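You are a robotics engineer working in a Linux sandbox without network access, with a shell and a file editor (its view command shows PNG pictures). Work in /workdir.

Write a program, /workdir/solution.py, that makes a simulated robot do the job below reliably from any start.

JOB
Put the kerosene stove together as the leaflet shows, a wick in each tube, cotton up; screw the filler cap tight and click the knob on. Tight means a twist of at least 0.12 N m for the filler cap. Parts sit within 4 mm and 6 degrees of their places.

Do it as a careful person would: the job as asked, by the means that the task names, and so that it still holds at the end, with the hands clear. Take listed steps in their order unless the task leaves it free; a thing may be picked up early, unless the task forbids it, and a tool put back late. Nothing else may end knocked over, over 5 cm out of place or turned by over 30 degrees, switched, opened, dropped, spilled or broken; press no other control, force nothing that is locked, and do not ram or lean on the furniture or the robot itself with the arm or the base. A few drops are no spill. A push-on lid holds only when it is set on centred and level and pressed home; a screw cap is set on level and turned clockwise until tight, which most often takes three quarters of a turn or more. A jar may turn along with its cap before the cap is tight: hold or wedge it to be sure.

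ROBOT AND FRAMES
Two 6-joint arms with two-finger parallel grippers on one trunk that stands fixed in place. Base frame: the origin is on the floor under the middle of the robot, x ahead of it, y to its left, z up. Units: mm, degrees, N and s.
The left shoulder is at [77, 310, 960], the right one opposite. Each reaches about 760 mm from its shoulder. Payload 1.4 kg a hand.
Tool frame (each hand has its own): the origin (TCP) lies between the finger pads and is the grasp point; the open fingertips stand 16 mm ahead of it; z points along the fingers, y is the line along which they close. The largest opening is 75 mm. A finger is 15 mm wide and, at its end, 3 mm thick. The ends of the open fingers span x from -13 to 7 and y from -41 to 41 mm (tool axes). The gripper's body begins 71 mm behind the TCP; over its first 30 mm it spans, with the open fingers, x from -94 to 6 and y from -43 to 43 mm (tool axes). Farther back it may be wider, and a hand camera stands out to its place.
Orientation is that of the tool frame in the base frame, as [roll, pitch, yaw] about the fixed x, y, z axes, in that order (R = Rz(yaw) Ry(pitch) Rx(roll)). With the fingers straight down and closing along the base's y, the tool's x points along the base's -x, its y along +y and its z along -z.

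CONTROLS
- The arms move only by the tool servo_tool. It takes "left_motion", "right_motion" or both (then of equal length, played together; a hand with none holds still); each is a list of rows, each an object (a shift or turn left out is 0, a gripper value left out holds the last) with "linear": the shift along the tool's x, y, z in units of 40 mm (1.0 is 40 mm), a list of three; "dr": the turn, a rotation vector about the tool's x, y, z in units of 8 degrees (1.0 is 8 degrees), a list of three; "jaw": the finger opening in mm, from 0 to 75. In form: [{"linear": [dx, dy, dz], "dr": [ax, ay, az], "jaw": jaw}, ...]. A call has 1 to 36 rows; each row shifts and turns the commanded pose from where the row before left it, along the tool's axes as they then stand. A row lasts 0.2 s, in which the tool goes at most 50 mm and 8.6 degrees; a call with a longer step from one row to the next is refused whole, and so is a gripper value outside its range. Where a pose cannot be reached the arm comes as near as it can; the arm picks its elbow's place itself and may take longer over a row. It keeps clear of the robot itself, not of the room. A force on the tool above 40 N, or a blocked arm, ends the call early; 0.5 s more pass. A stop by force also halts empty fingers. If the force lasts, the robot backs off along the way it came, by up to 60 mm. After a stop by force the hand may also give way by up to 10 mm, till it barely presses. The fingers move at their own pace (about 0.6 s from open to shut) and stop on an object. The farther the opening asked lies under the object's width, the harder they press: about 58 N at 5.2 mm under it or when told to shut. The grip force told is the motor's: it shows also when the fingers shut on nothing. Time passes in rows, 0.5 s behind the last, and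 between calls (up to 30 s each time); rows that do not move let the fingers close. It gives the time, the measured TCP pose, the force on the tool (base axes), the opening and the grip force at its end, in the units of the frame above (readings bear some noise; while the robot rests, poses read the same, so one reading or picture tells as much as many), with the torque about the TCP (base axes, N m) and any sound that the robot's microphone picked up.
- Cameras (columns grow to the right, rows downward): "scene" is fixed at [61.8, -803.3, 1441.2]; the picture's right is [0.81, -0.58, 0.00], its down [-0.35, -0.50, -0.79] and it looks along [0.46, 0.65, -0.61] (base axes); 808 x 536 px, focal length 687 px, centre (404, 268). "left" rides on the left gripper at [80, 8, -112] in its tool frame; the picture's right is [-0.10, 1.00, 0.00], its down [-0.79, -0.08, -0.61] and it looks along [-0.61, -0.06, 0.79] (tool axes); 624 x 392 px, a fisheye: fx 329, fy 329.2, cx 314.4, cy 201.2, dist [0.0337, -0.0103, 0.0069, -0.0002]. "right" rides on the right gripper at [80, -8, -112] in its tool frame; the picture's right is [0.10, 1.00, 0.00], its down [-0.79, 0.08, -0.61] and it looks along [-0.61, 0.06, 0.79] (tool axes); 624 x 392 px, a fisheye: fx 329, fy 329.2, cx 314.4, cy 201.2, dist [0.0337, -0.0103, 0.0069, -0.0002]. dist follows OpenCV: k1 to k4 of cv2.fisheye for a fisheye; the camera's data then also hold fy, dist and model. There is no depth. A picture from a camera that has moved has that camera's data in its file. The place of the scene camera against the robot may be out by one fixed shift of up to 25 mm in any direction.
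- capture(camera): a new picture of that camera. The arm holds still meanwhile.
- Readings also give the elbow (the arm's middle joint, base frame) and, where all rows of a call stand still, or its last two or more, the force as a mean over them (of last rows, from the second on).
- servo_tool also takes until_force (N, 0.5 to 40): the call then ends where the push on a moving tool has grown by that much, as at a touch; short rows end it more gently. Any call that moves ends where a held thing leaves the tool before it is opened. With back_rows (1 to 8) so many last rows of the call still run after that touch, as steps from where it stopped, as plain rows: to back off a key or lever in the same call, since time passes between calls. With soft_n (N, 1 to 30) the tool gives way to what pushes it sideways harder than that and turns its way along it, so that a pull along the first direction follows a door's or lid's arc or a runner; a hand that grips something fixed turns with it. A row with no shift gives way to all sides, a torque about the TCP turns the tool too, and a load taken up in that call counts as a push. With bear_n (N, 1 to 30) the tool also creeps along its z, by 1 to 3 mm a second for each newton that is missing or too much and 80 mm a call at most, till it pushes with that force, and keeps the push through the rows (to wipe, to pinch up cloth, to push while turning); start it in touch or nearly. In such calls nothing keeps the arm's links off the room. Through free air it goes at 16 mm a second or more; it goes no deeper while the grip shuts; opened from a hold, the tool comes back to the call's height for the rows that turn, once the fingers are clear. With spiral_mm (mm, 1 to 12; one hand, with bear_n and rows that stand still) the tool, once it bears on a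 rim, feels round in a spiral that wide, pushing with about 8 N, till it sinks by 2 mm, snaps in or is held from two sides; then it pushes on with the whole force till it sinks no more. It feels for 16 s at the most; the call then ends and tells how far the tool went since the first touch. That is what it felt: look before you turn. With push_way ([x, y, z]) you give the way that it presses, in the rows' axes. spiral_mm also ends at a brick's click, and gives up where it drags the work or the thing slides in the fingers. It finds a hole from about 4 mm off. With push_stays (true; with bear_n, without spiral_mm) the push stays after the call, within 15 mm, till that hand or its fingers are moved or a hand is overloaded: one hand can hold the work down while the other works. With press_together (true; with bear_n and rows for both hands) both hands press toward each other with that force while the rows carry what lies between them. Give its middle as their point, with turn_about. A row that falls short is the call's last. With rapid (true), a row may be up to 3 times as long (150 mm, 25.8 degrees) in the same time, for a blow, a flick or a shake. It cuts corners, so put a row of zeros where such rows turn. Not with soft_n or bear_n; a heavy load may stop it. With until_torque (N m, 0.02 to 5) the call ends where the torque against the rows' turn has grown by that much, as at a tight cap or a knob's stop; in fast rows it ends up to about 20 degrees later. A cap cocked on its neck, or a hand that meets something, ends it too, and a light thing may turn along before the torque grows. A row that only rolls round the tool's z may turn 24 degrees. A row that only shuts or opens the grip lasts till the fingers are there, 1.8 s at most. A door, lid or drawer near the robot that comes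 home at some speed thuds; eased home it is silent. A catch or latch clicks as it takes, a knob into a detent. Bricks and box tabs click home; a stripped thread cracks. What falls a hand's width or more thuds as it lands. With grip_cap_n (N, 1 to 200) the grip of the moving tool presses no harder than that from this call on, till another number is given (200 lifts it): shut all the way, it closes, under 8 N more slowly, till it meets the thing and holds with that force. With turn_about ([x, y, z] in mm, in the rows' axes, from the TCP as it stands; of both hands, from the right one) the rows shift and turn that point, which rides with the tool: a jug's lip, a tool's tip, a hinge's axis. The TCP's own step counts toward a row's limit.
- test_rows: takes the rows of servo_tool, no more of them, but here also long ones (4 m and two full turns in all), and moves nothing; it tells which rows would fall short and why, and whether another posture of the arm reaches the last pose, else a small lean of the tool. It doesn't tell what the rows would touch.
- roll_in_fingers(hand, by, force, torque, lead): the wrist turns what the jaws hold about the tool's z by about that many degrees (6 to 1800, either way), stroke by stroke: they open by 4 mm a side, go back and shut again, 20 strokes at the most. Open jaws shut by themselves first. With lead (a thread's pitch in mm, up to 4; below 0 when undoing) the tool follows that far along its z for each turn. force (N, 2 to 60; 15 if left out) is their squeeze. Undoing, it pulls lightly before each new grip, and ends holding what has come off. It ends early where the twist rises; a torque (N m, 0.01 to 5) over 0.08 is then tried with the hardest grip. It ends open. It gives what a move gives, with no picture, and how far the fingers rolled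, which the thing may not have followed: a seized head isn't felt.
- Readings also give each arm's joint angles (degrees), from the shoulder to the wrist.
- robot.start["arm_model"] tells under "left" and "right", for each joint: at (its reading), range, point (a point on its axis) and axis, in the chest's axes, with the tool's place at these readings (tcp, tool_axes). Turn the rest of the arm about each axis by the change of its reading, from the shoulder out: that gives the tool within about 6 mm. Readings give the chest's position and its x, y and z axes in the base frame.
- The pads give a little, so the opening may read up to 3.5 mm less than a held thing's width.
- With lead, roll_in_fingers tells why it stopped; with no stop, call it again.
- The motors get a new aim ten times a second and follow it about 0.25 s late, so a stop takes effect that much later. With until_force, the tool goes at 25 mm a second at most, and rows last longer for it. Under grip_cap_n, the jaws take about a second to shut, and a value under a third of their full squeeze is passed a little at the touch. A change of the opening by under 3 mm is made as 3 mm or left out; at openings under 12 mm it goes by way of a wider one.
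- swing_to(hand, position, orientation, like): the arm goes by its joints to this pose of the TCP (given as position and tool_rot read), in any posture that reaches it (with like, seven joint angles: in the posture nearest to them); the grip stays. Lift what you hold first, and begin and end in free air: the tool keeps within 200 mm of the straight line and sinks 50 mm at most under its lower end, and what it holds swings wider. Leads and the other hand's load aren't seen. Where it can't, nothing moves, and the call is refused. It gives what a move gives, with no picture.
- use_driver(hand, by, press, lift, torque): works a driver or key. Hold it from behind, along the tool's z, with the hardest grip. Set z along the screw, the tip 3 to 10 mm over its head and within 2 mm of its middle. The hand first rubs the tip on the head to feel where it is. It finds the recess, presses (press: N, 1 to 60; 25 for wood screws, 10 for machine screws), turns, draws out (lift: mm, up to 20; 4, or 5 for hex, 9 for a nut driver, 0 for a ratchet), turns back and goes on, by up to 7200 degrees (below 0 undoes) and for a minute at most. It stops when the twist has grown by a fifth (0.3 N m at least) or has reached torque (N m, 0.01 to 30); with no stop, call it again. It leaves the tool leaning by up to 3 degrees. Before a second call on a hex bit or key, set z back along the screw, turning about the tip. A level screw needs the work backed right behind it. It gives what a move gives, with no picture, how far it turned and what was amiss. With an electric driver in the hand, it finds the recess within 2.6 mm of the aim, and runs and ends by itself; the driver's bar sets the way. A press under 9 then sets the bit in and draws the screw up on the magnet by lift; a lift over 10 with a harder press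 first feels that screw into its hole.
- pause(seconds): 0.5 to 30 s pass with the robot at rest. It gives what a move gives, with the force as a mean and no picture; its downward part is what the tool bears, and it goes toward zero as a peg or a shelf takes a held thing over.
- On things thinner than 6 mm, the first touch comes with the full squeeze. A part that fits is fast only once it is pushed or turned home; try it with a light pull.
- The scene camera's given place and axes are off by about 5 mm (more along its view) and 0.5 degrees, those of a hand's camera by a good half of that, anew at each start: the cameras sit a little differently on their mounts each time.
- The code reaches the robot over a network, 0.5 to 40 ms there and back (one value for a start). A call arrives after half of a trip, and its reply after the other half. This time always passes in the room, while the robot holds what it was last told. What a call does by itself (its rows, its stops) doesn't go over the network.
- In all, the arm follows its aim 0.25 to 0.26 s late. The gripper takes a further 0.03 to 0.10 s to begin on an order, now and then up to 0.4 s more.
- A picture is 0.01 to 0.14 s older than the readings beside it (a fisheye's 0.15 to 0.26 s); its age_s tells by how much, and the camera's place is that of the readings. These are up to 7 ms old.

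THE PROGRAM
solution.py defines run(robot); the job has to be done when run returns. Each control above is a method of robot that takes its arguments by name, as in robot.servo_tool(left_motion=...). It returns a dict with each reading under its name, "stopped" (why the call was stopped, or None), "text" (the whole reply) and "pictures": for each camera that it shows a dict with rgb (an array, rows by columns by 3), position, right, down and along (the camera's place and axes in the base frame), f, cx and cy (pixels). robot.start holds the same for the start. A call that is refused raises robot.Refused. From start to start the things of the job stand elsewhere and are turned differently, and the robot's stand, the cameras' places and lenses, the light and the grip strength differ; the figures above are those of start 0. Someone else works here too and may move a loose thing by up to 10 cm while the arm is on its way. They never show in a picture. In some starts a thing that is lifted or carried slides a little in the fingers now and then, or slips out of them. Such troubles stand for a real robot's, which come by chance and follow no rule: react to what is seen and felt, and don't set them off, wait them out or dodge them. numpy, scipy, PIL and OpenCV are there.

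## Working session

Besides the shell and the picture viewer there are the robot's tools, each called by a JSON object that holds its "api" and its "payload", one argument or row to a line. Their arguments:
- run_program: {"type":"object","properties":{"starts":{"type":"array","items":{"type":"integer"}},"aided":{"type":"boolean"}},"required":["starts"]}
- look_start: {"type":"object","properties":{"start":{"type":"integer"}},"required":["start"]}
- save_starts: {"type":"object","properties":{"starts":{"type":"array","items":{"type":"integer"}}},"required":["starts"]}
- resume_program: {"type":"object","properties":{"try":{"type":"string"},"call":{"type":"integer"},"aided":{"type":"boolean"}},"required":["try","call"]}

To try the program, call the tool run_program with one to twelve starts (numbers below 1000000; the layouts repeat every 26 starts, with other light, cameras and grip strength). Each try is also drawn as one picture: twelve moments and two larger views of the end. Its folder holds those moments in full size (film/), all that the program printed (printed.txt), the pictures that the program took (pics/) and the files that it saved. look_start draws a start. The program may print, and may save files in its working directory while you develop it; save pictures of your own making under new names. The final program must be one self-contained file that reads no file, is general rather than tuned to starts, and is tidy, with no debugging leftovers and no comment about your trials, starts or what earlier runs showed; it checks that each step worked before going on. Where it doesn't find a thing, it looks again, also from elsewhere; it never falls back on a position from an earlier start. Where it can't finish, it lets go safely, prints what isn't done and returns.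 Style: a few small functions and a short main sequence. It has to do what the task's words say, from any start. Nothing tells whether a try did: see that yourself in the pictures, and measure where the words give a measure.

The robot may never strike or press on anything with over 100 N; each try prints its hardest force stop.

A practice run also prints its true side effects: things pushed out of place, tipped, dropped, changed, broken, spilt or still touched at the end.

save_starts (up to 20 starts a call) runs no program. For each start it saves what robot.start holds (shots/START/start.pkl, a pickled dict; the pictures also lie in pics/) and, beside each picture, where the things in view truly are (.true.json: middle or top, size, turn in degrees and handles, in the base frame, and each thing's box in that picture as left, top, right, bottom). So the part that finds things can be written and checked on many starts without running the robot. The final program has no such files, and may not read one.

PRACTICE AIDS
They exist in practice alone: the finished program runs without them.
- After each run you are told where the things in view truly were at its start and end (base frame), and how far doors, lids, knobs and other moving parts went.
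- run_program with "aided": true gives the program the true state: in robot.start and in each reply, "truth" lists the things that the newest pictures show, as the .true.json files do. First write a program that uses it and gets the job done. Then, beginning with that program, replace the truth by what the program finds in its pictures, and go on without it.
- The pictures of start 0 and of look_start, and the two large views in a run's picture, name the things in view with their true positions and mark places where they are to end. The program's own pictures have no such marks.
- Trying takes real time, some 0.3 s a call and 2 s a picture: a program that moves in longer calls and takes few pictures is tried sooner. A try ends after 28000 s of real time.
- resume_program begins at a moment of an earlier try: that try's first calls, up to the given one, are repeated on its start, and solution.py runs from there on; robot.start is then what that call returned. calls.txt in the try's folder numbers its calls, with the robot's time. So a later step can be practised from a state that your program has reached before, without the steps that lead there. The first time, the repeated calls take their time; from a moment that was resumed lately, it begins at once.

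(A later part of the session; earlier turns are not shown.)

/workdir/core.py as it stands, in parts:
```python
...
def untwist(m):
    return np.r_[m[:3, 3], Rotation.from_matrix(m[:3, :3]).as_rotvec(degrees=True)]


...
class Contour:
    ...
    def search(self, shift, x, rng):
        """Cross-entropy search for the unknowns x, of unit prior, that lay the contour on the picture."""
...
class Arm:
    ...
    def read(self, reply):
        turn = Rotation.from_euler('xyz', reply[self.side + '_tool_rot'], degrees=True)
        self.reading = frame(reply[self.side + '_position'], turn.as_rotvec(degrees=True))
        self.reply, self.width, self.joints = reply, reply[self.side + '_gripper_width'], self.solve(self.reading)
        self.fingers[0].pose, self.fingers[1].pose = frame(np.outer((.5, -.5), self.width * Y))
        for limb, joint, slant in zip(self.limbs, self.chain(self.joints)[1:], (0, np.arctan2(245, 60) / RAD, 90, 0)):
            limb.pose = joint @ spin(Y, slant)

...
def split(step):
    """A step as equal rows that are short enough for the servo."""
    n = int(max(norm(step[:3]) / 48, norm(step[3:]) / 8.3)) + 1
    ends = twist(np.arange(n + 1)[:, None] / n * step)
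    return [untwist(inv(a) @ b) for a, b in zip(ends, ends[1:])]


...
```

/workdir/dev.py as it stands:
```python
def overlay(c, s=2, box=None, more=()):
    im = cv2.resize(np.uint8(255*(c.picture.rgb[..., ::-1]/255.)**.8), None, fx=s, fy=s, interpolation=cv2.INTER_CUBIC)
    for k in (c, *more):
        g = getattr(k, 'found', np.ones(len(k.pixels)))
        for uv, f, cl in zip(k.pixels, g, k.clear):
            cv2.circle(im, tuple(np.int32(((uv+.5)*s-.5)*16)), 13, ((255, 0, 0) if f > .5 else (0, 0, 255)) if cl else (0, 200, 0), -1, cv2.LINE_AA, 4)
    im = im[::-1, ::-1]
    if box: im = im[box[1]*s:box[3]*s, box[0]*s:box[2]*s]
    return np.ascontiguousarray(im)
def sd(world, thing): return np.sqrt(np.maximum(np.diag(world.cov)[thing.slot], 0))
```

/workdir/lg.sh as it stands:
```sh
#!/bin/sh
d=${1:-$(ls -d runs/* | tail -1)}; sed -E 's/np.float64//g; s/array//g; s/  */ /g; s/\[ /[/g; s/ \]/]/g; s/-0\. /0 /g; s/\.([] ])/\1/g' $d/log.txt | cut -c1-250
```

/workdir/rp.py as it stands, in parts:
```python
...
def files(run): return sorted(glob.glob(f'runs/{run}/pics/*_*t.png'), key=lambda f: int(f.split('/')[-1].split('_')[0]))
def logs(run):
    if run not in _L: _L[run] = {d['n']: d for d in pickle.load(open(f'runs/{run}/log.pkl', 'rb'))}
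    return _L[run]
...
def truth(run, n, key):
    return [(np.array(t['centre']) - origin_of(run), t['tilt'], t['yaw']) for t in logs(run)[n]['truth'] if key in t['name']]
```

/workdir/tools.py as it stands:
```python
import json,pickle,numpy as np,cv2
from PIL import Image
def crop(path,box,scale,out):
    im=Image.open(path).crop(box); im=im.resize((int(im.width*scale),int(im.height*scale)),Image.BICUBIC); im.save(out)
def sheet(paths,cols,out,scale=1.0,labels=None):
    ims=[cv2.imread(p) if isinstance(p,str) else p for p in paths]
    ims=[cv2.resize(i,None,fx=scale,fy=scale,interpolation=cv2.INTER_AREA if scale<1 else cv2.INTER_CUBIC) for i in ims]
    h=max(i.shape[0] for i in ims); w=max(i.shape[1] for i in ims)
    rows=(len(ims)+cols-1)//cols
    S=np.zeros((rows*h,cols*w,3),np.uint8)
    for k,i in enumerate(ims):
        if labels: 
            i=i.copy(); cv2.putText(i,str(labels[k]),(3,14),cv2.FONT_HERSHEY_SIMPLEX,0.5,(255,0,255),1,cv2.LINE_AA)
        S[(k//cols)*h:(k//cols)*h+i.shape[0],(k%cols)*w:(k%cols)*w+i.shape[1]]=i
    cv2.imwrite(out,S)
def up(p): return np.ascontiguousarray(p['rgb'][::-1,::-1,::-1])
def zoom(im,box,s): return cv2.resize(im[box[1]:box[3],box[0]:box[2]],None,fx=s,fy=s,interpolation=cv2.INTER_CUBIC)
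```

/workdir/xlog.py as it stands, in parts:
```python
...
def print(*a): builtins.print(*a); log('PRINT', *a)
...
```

{"api": "run_program", "payload": {
  "starts": [55],
  "aided": true
}}

```text
start 55: the program ran to its end; ended at 56 s after 20 calls; force stops 0; side effects: none; picture: runs/031_start55/film.png
truly, at the start (base frame, mm): stove wick middle [375.0, 305.0, 778.0], turned -90.0 degrees; stove wick middle [375.0, 267.0, 778.0], turned -90.0 degrees; stove wick middle [375.0, 229.0, 778.0], turned -90.0 degrees; stove wick middle [375.0, 191.0, 778.0], turned -90.0 degrees; stove wick middle [375.0, 153.0, 778.0], turned -90.0 degrees; stove wick middle [375.0, 115.0, 778.0], turned -90.0 degrees; stove wick middle [375.0, 77.0, 778.0], turned -90.0 degrees; stove wick middle [375.0, 39.0, 778.0], turned -90.0 degrees; inner burner sleeve middle [539.0, -438.0, 796.0], turned -88.0 degrees; outer burner sleeve middle [397.0, -347.0, 800.0], turned 85.0 degrees; heat shield middle [672.0, -257.0, 807.0], turned -150.0 degrees; flame spreader middle [440.0, -197.0, 766.0], turned -82.0 degrees; pan support middle [567.0, 278.0, 765.0], turned 12.0 degrees; filler cap middle [331.0, -34.0, 761.0], turned -14.0 degrees; lever knob middle [293.0, -221.0, 754.0], turned -180.0 degrees; cream work board middle [490.0, -30.0, 753.0], turned -90.0 degrees
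truly, at the end (base frame, mm): stove wick middle [375.0, 305.0, 778.0], turned -90.0 degrees; stove wick middle [375.0, 267.0, 778.0], turned -90.0 degrees; stove wick middle [375.0, 229.0, 778.0], turned -90.0 degrees; stove wick middle [375.0, 191.0, 778.0], turned -90.0 degrees; stove wick middle [375.0, 153.0, 778.0], turned -90.0 degrees; stove wick middle [375.0, 115.0, 778.0], turned -90.0 degrees; stove wick middle [375.0, 77.0, 778.0], turned -90.0 degrees; stove wick middle [375.0, 39.0, 778.0], turned -90.0 degrees; inner burner sleeve middle [539.0, -438.0, 796.0], turned -88.0 degrees; outer burner sleeve middle [397.0, -347.0, 800.0], turned 85.0 degrees; heat shield middle [672.0, -257.0, 807.0], turned -150.0 degrees; flame spreader middle [440.0, -197.0, 766.0], turned -82.0 degrees; pan support middle [567.0, 278.0, 765.0], turned 12.0 degrees; filler cap middle [331.0, -34.0, 761.0], turned -14.0 degrees; lever knob middle [293.0, -221.0, 754.0], turned -180.0 degrees; stove tank middle [533.0, -30.0, 855.0], turned -90.0 degrees
```

```bash
cd /workdir && ./lg.sh | cut -c1-220
```

```text
to 232 [29.6 53 -61.5 68.5 0.2 -0.4]
 cmd [29.3 53.3 -61.7 68.2 0.2 -0.6] got-cmd [0.1 0.5 -1.5 1.1 0 0.2] xyz [-1.2 0.3 1.6] sag 0 J [29.4 53.6 0 27.3 69 89.9 -0.4] F [-2.9, -1.1, -1.5]
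 cmd [29.6 53 -61.5 68.5 0.2 -0.4] got-cmd [0.1 0.7 -0.6 0.5 -0.2 -0] xyz [-0.2 0 -3.2] sag [0 0 0 0 0 0] J [29.6 53.3 0 28.7 68.5 89.9 -0.4] F [-1.4, -1.4, -0.4]
 cmd [29.6 52.7 -61.1 68.2 0.3 -0.3] got-cmd [0 0.1 0.1 0 -0.1 -0] xyz [-0.1 -0.2 -1.1] sag [0 -0.3 0.3 -0.2 0.1 0] J [29.6 52.7 0 29.2 68.1 89.8 -0.4] F [2.4, 1.8, 2.1]
 miss [0 -0.2 0.5]
to 214 [29.6 49.4 -50.5 61.1 0.2 -0.4]
 cmd [29.6 48.8 -49.9 60.5 0.2 -0.3] got-cmd [0 0.7 -0.7 0.5 -0.1 -0] xyz [0.2 -0.1 -3.5] sag [0 -0.3 0.3 -0.2 0.1 0] J [29.7 49.5 0 39.6 60.9 89.8 -0.3] F [3.0, 2.2, 0.3]
 cmd [29.6 49.1 -50.2 60.8 0.3 -0.3] got-cmd [0.1 -0.1 0.5 -0.6 -0.1 0] xyz [0.6 0.8 -0.4] sag [0 -0.3 0.3 -0.2 0.1 0] J [29.6 49 0 40.1 60.4 89.8 -0.3] F [-2.4, -1.5, -1.1]
 cmd [29.5 49.3 -50.5 61.2 0.3 -0.4] got-cmd [0.1 0 0.2 -0.1 -0.1 0] xyz [-0.3 0.3 -1.2] sag [-0.1 -0.1 -0.1 0.2 0.1 -0] J [29.6 49.4 0 39.6 61.1 89.7 -0.4] F [-0.1, -0.5, -1.1]
 cmd [29.5 49.4 -50.6 61.2 0.3 -0.4] got-cmd [0.1 0.4 -0.5 0.3 0 0] xyz [-0.2 0.9 -0.7] sag [-0.1 0 -0.2 0.2 0.1 -0] J [29.6 49.7 0 38.9 61.5 89.7 -0.3] F [-1.5, -0.8, -2.1]
 miss [-0.2 0.5 0.4]
to 250 [29.6 58.5 -76.2 77.7 0.2 -0.4]
 cmd [29.5 58 -76.1 78 0.1 -0.4] got-cmd [0.1 -0.7 1.2 -0.9 0.2 0.1] xyz [0.3 1.4 2] sag [-0.1 0 -0.2 0.2 0.1 -0] J [29.5 56.5 0 16.6 76.3 89.7 -0.4] F [-0.8, -0.2, 0.5]
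 cmd [29.5 58.3 -76.1 77.7 0.3 -0.4] got-cmd [0.1 -1 3.2 -1.7 0 0] xyz [0.1 0.8 -5.7] sag [-0.1 0 -0.2 0.2 0.1 -0] J [29.6 56.4 0 19.2 74.9 89.8 -0.3] F [0.5, 1.3, 0.2]
 cmd [29.5 57.9 -75 77.5 0.3 -0.4] got-cmd [0.1 -3.7 8.7 -4.6 0.1 0.1] xyz [-1.2 0.5 -6] sag [-0.1 0.5 -1.2 1 0.1 -0] J [29.6 54.3 0 23.4 73.1 89.7 -0.3] F [2.0, 1.4, 1.6]
 cmd [29.5 58.5 -75 77.7 0.2 -0.4] got-cmd [0 -0.1 -0.1 -0.1 0.2 -0] xyz [0.3 0.3 1.8] sag [-0.1 1.2 -1.2 1.2 0 -0.1] J [29.5 58.6 0 14.5 77.8 89.7 -0.4] F [-0.8, -0.5, 0.3]
 cmd [29.6 58.5 -75 77.7 0.1 -0.4] got-cmd [0 0.5 -0.3 0.1 0 -0.1] xyz [0.2 0.5 -3.1] sag [0 1.2 -1.2 1.2 -0.1 -0] J [29.6 58.8 0 15.1 77.6 89.9 -0.4] F [1.0, -0.5, 0.3]
 miss [-4.9 -3 -12.1]
to 214 [29.6 49.4 -50.5 61.1 0.2 -0.4]
 cmd [29.5 50.3 -51.4 62 0.3 -0.2] got-cmd [0.1 0.9 -0.9 0.8 0 -0.2] xyz [-0.9 0.2 -4.1] sag [0 1.2 -1.2 1.2 -0.1 -0] J [29.6 51.1 0 37.9 62.6 89.8 -0.3] F [3.0, 1.7, 0.4]
 cmd [29.6 50.6 -51.7 62.3 0.1 -0.4] got-cmd [0.1 0.3 -0.2 0.1 0 0.2] xyz [-0.5 1.2 -1.8] sag [0 1.2 -1.2 1.2 -0.1 -0] J [29.7 50.8 0 38.3 62.3 89.9 -0.2] F [-2.2, -0.2, -0.8]
 cmd [29.5 49.9 -51 61.6 0.2 -0.5] got-cmd [0.2 0.3 -0.5 0.1 -0.1 0.2] xyz [0.4 1.6 -0.2] sag [-0.1 0.5 -0.5 0.6 0 -0.1] J [29.6 50.1 0 38.7 61.6 89.9 -0.4] F [2.5, 1.2, 0.0]
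 cmd [29.5 49.5 -50.5 61.3 0.2 -0.5] got-cmd [0.1 0.2 0 0 -0.1 0.2] xyz [-0.3 0.4 -1.7] sag [-0.1 0.1 0 0.2 0 -0.1] J [29.5 49.7 0 39.6 61.2 89.8 -0.3] F [-2.0, -1.3, -1.3]
 cmd [29.5 49.4 -50.5 61.2 0.3 -0.5] got-cmd [0.1 0.4 -0.8 0.4 0 0.1] xyz [0.2 0.8 0.1] sag [-0.1 -0.1 0 0.1 0.1 -0.2] J [29.5 49.9 0 38.6 61.7 89.7 -0.4] F [-3.0, -1.0, -0.4]
 miss [0.2 -0.1 0.5]
to 190 [29.6 47.4 -41.3 53.9 0.2 -0.4]
 cmd [29.6 47.1 -41 53.7 0.2 -0.5] got-cmd [0.1 0.3 0.2 -0.2 0 0] xyz [-0.3 0.6 -3.8] sag [-0.1 -0.1 0 0.1 0.1 -0.2] J [29.6 47.5 0 49.1 53.6 89.7 -0.4] F [3.0, 1.9, 1.2]
 cmd [29.5 47.4 -41.3 54 0.3 -0.5] got-cmd [0.1 0.1 -0.2 -0.1 0.1 -0.2] xyz [0.1 1.7 0.2] sag [-0.1 -0.1 0 0.1 0.1 -0.2] J [29.6 47.5 0 48.5 54 89.6 -0.7] F [-7.1, -3.1, -2.3]
 cmd [29.5 47.3 -41.2 54 0.2 -0.4] got-cmd [0 0.2 -0.4 0.2 0.2 -0.1] xyz [0.1 1 0] sag [-0.1 -0.1 0.1 0.1 0 0] J [29.5 47.5 0 48.4 54.2 89.6 -0.4] F [5.3, 2.5, 1.3]
 miss [0.1 -0.3 0.1]
```

```bash
cd /workdir && export OMP_NUM_THREADS=1; python3 - <<'E'
from rp import *
for n in (192,194,200): print(n,[(c.round().tolist(),t) for c,t,y in truth('030_start55',n,'wick')])
L=logs('030_start55')
for n in (191,192,193,194,195,196,197,198,199,200,201,202): print(n, L[n]['h'], untwist(L[n]['things']['stove']), untwist(inv(L[n]['tool'])@L[n]['things']['inner sleeve']) if L[n]['h']=='right' else '')
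import cv2
sheet([cv2.resize(cv2.imread(files('030_start55')[n+1])[::-1,::-1],None,fx=1.5,fy=1.5,interpolation=cv2.INTER_CUBIC) for n in (193,194)],1,'v/a.png')
E
```

```text
192 [([-37.0, -15.0, 101.0], 0), ([-36.0, 15.0, 101.0], 0), ([-15.0, -37.0, 101.0], 0), ([-15.0, 37.0, 101.0], 0), ([15.0, -37.0, 101.0], 0), ([15.0, 37.0, 101.0], 0), ([37.0, -16.0, 101.0], 0), ([37.0, 15.0, 101.0], 0)]
194 [([-37.0, -15.0, 101.0], 0), ([-36.0, 15.0, 101.0], 0), ([-15.0, -37.0, 101.0], 0), ([-15.0, 37.0, 101.0], 0), ([15.0, -37.0, 101.0], 0), ([15.0, 37.0, 101.0], 0), ([37.0, -16.0, 101.0], 0), ([37.0, 15.0, 101.0], 0)]
200 [([-37.0, -15.0, 101.0], 0), ([-36.0, 15.0, 101.0], 0), ([-15.0, -37.0, 101.0], 0), ([-15.0, 37.0, 101.0], 0), ([15.0, -37.0, 101.0], 0), ([15.0, 37.0, 101.0], 0), ([37.0, -16.0, 101.0], 0), ([37.0, 15.0, 101.0], 0)]
191 left [ 0.23 -1.11  0.    0.    0.   -0.12] 
192 right [ 0.33 -1.12  0.    0.    0.   -0.05] [  39.71    0.26   75.11    0.05 -149.73    0.19]
193 left [ 0.81 -0.87  0.    0.    0.   -0.09] 
194 right [ 0.67 -0.94  0.    0.    0.    0.03] [  40.15    0.09   74.65    0.04 -149.39    0.15]
195 left [ 0.87 -0.64  0.    0.    0.   -0.05] 
196 right [ 0.78 -0.85  0.    0.    0.    0.02] [  40.17    0.05   74.48    0.04 -149.38    0.15]
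197 left [ 0.88 -0.55  0.    0.    0.   -0.04] 
198 right [ 0.71 -0.69  0.    0.    0.    0.06] [  40.06    0.04   74.61    0.05 -149.42    0.16]
199 left [ 0.86 -0.49  0.    0.    0.   -0.05] 
200 right [ 0.78 -0.64  0.    0.    0.    0.04] [  39.94    0.03   74.8     0.04 -149.45    0.16]
201 left [ 1.   -0.41  0.    0.    0.   -0.03] 
202 right [ 0.83 -0.49  0.    0.    0.    0.08] [  39.94    0.02   74.83    0.04 -149.47    0.15]
```

View /workdir/v/a.png

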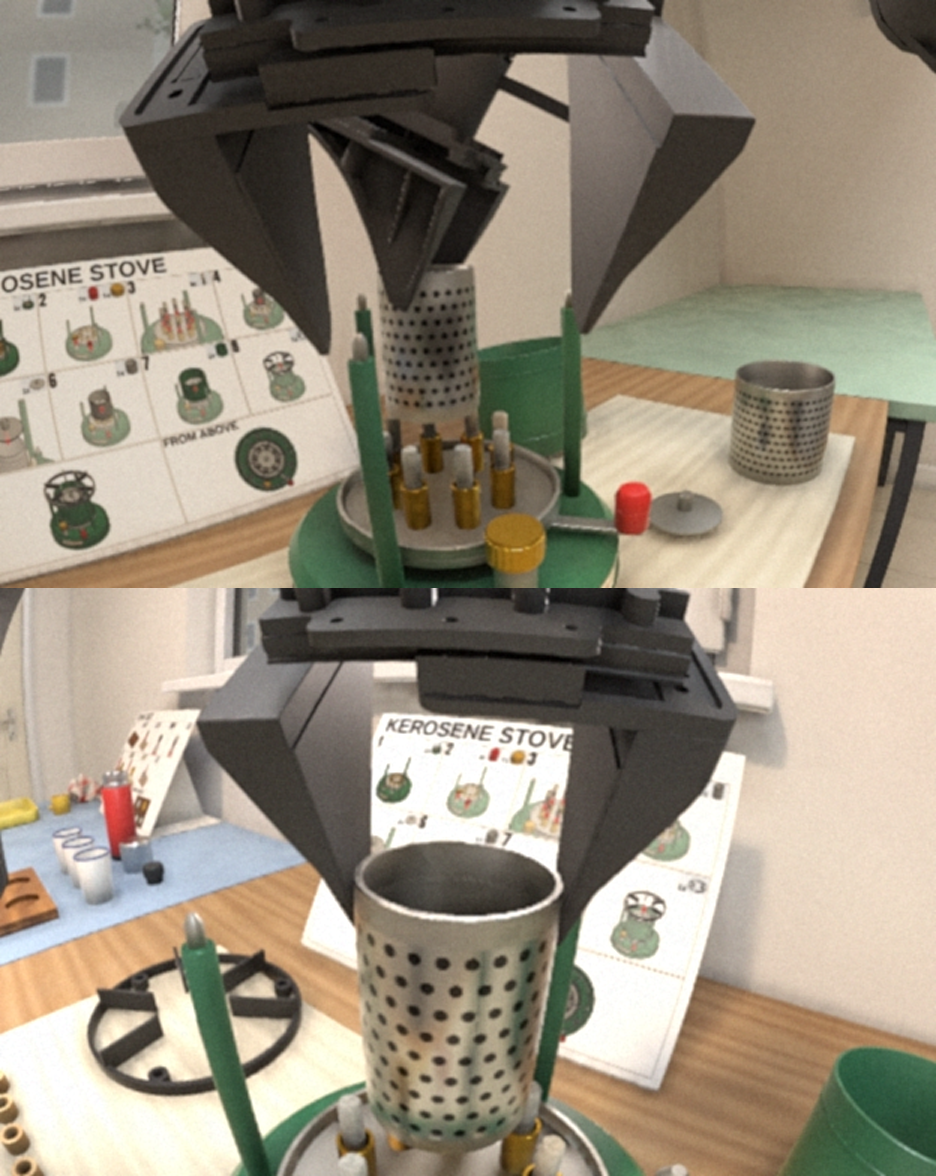

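```bash
cd /workdir && cat > t42.py <<'E'
import re,sys,numpy as np
np.set_printoptions(precision=0,suppress=True,linewidth=220)
H=dict(wick=26+47,inner=44+71,flame=14+28,outer=48+129,heat=56+151,pan=12.5+32,filler=9+27,knob=14+32)
def vec(s): return np.array([float(x) for x in s.split()])
for run in sys.argv[1:]:
    L=open(run+'/log.txt').read().split('\n'); o=[]
    for i,l in enumerate(L):
        if l.startswith('< plan') and 'final True' in l: goal=vec(re.findall(r'\[([^\]]*)\]',l)[-1])
        if l.startswith('> insert'):
            w=l.split(); m=[x for x in L[i+1:i+5] if ' at [' in x]
            if not m: continue
            at=vec(re.search(r' at \[([^\]]*)\]',m[0])[1]); d=vec(re.search(r' d \[([^\]]*)\]',m[0])[1])
            e=at-goal-[0,0,H[w[3]]]
            n=next((j for j in range(i,len(L)) if L[j].startswith(('< insert','PRINT'))))
            o.append(f"{w[3][:2]}{w[-1][0].upper()}({e[0]:.0f},{e[1]:.0f},{e[2]:.0f})x{sum(' at [' in x for x in L[i:n])}")
    print(run[5:],' '.join(o))
E
python3 t42.py runs/030*
```

```text
030_start55 fiL(1,0,2)x5 knR(-7,-4,-14)x5 wiR(1,-0,0)x6 wiR(2,0,4)x6 wiR(2,-2,2)x4 wiR(-2,-2,4)x3 wiR(-1,-3,-2)x3 wiL(-0,1,0)x3 wiL(-1,-1,-1)x3 wiL(-4,2,-1)x6 inR(2,-1,4)x11 inR(2,0,-1)x30 inR(-0,1,-1)x5 flR(-0,0,-78)x6 ouR(-0,2,5)x7 heR(-1,6,2)x5 paL(-0,-2,6)x4
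030_start61 fiR(1,-1,2)x5 knR(-0,-0,-1)x4 wiR(4,1,2)x3 wiR(3,-0,-0)x4 wiR(1,0,-1)x4 wiR(3,-2,3)x4 wiR(1,0,-1)x4 wiR(1,0,-0)x6 wiR(-2,0,0)x4 wiR(-0,-0,1)x3 inL(-2,-1,4)x4 flR(-0,1,-78)x8 ouR(-1,-3,4)x5 heR(1,1,6)x5 paL(1,-0,6)x4
030_start64 fiL(1,-3,-2)x3 knR(-1,-1,2)x4 wiL(-5,4,4)x26 wiR(-5,0,2)x5 wiR(-4,-1,-2)x4 wiL(-4,2,-0)x3 wiR(0,0,2)x3 wiL(-3,2,2)x5 wiL(2,2,2)x4 wiL(-2,4,3)x5 wiL(0,3,3)x4 inR(3,2,3)x4 flR(-0,0,-78)x8 ouL(-0,-2,4)x5 heR(4,1,5)x9 paL(4,-3,5)x4
030_start65 fiR(3,-3,-6)x4 knL(-0,-3,1)x11 knR(-4,-1,-1)x11 wiR(2,-2,-4)x6 wiR(4,-0,4)x3 wiR(-1,-4,-2)x3 wiR(-0,-2,2)x4 wiL(1,3,-1)x6 wiL(1,-1,-5)x5 wiL(-1,1,0)x3 wiL(-0,-0,-0)x3 inR(1,0,2)x4 flR(-1,-0,-78)x6 ouR(2,-3,6)x5 heR(2,-2,6)x8 paL(2,-2,8)x4
030_start66 fiR(-2,-3,-6)x4 knR(-2,-2,-2)x3 wiR(1,3,1)x3 wiR(-1,-1,4)x5 wiR(1,-1,-0)x4 wiR(1,-0,0)x3 wiL(-3,0,-3)x3 wiR(-2,-2,4)x3 wiR(1,-1,-1)x5 wiR(-1,-1,0)x3 inR(3,-2,4)x5 flR(-0,0,-78)x6 ouR(3,1,3)x5 heR(2,2,4)x5 paL(3,2,4)x6
030_start70 fiL(-2,3,-6)x4 knR(-1,-2,-1)x4 wiR(-0,-1,-2)x4 wiR(-1,-1,5)x3 wiR(2,-2,2)x4 wiR(0,-2,2)x3 wiR(1,-0,3)x5 wiR(-1,5,1)x3 wiR(1,1,2)x3 wiL(0,-0,2)x4 inR(2,1,4)x5 flR(-1,0,-78)x8
030_start76 fiR(2,1,0)x4 knR(3,-3,-1)x3 wiR(-1,-1,-2)x5 wiR(2,0,4)x4 wiR(0,-3,-1)x5 wiR(2,-0,3)x4 wiR(0,0,1)x3
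030_start77 fiR(1,-3,1)x3 knR(-0,-4,-4)x4 wiR(3,-2,-1)x4 wiR(-0,-6,-2)x5 wiR(1,-4,2)x4 wiR(0,-3,2)x4 wiR(1,-2,0)x4 wiR(2,-2,2)x4 wiR(-2,-2,2)x4 wiR(1,-1,-0)x3 inR(-0,7,2)x4 flR(-0,-1,-78)x6 ouR(2,-0,4)x6 heR(3,-1,6)x5 paR(6,-3,4)x4
```

```bash
cd /workdir && wc -l src/*.py && cat mk.sh
```

```text
   88 src/a_math.py
  178 src/b_shapes.py
  132 src/c_see.py
  131 src/d_world.py
  246 src/e_arm.py
   78 src/e_parts.py
  185 src/f_find.py
  110 src/g_plan.py
  160 src/h_move.py
  100 src/i_main.py
 1408 total
#!/bin/sh
# ./mk.sh            -> final solution.py ;  ./mk.sh extra.py ... -> core + extras
cd /workdir; cat src/[a-z]_*.py > core.py; cat core.py "$@" > solution.py; python3 -c "import ast;ast.parse(open('solution.py').read())"
```

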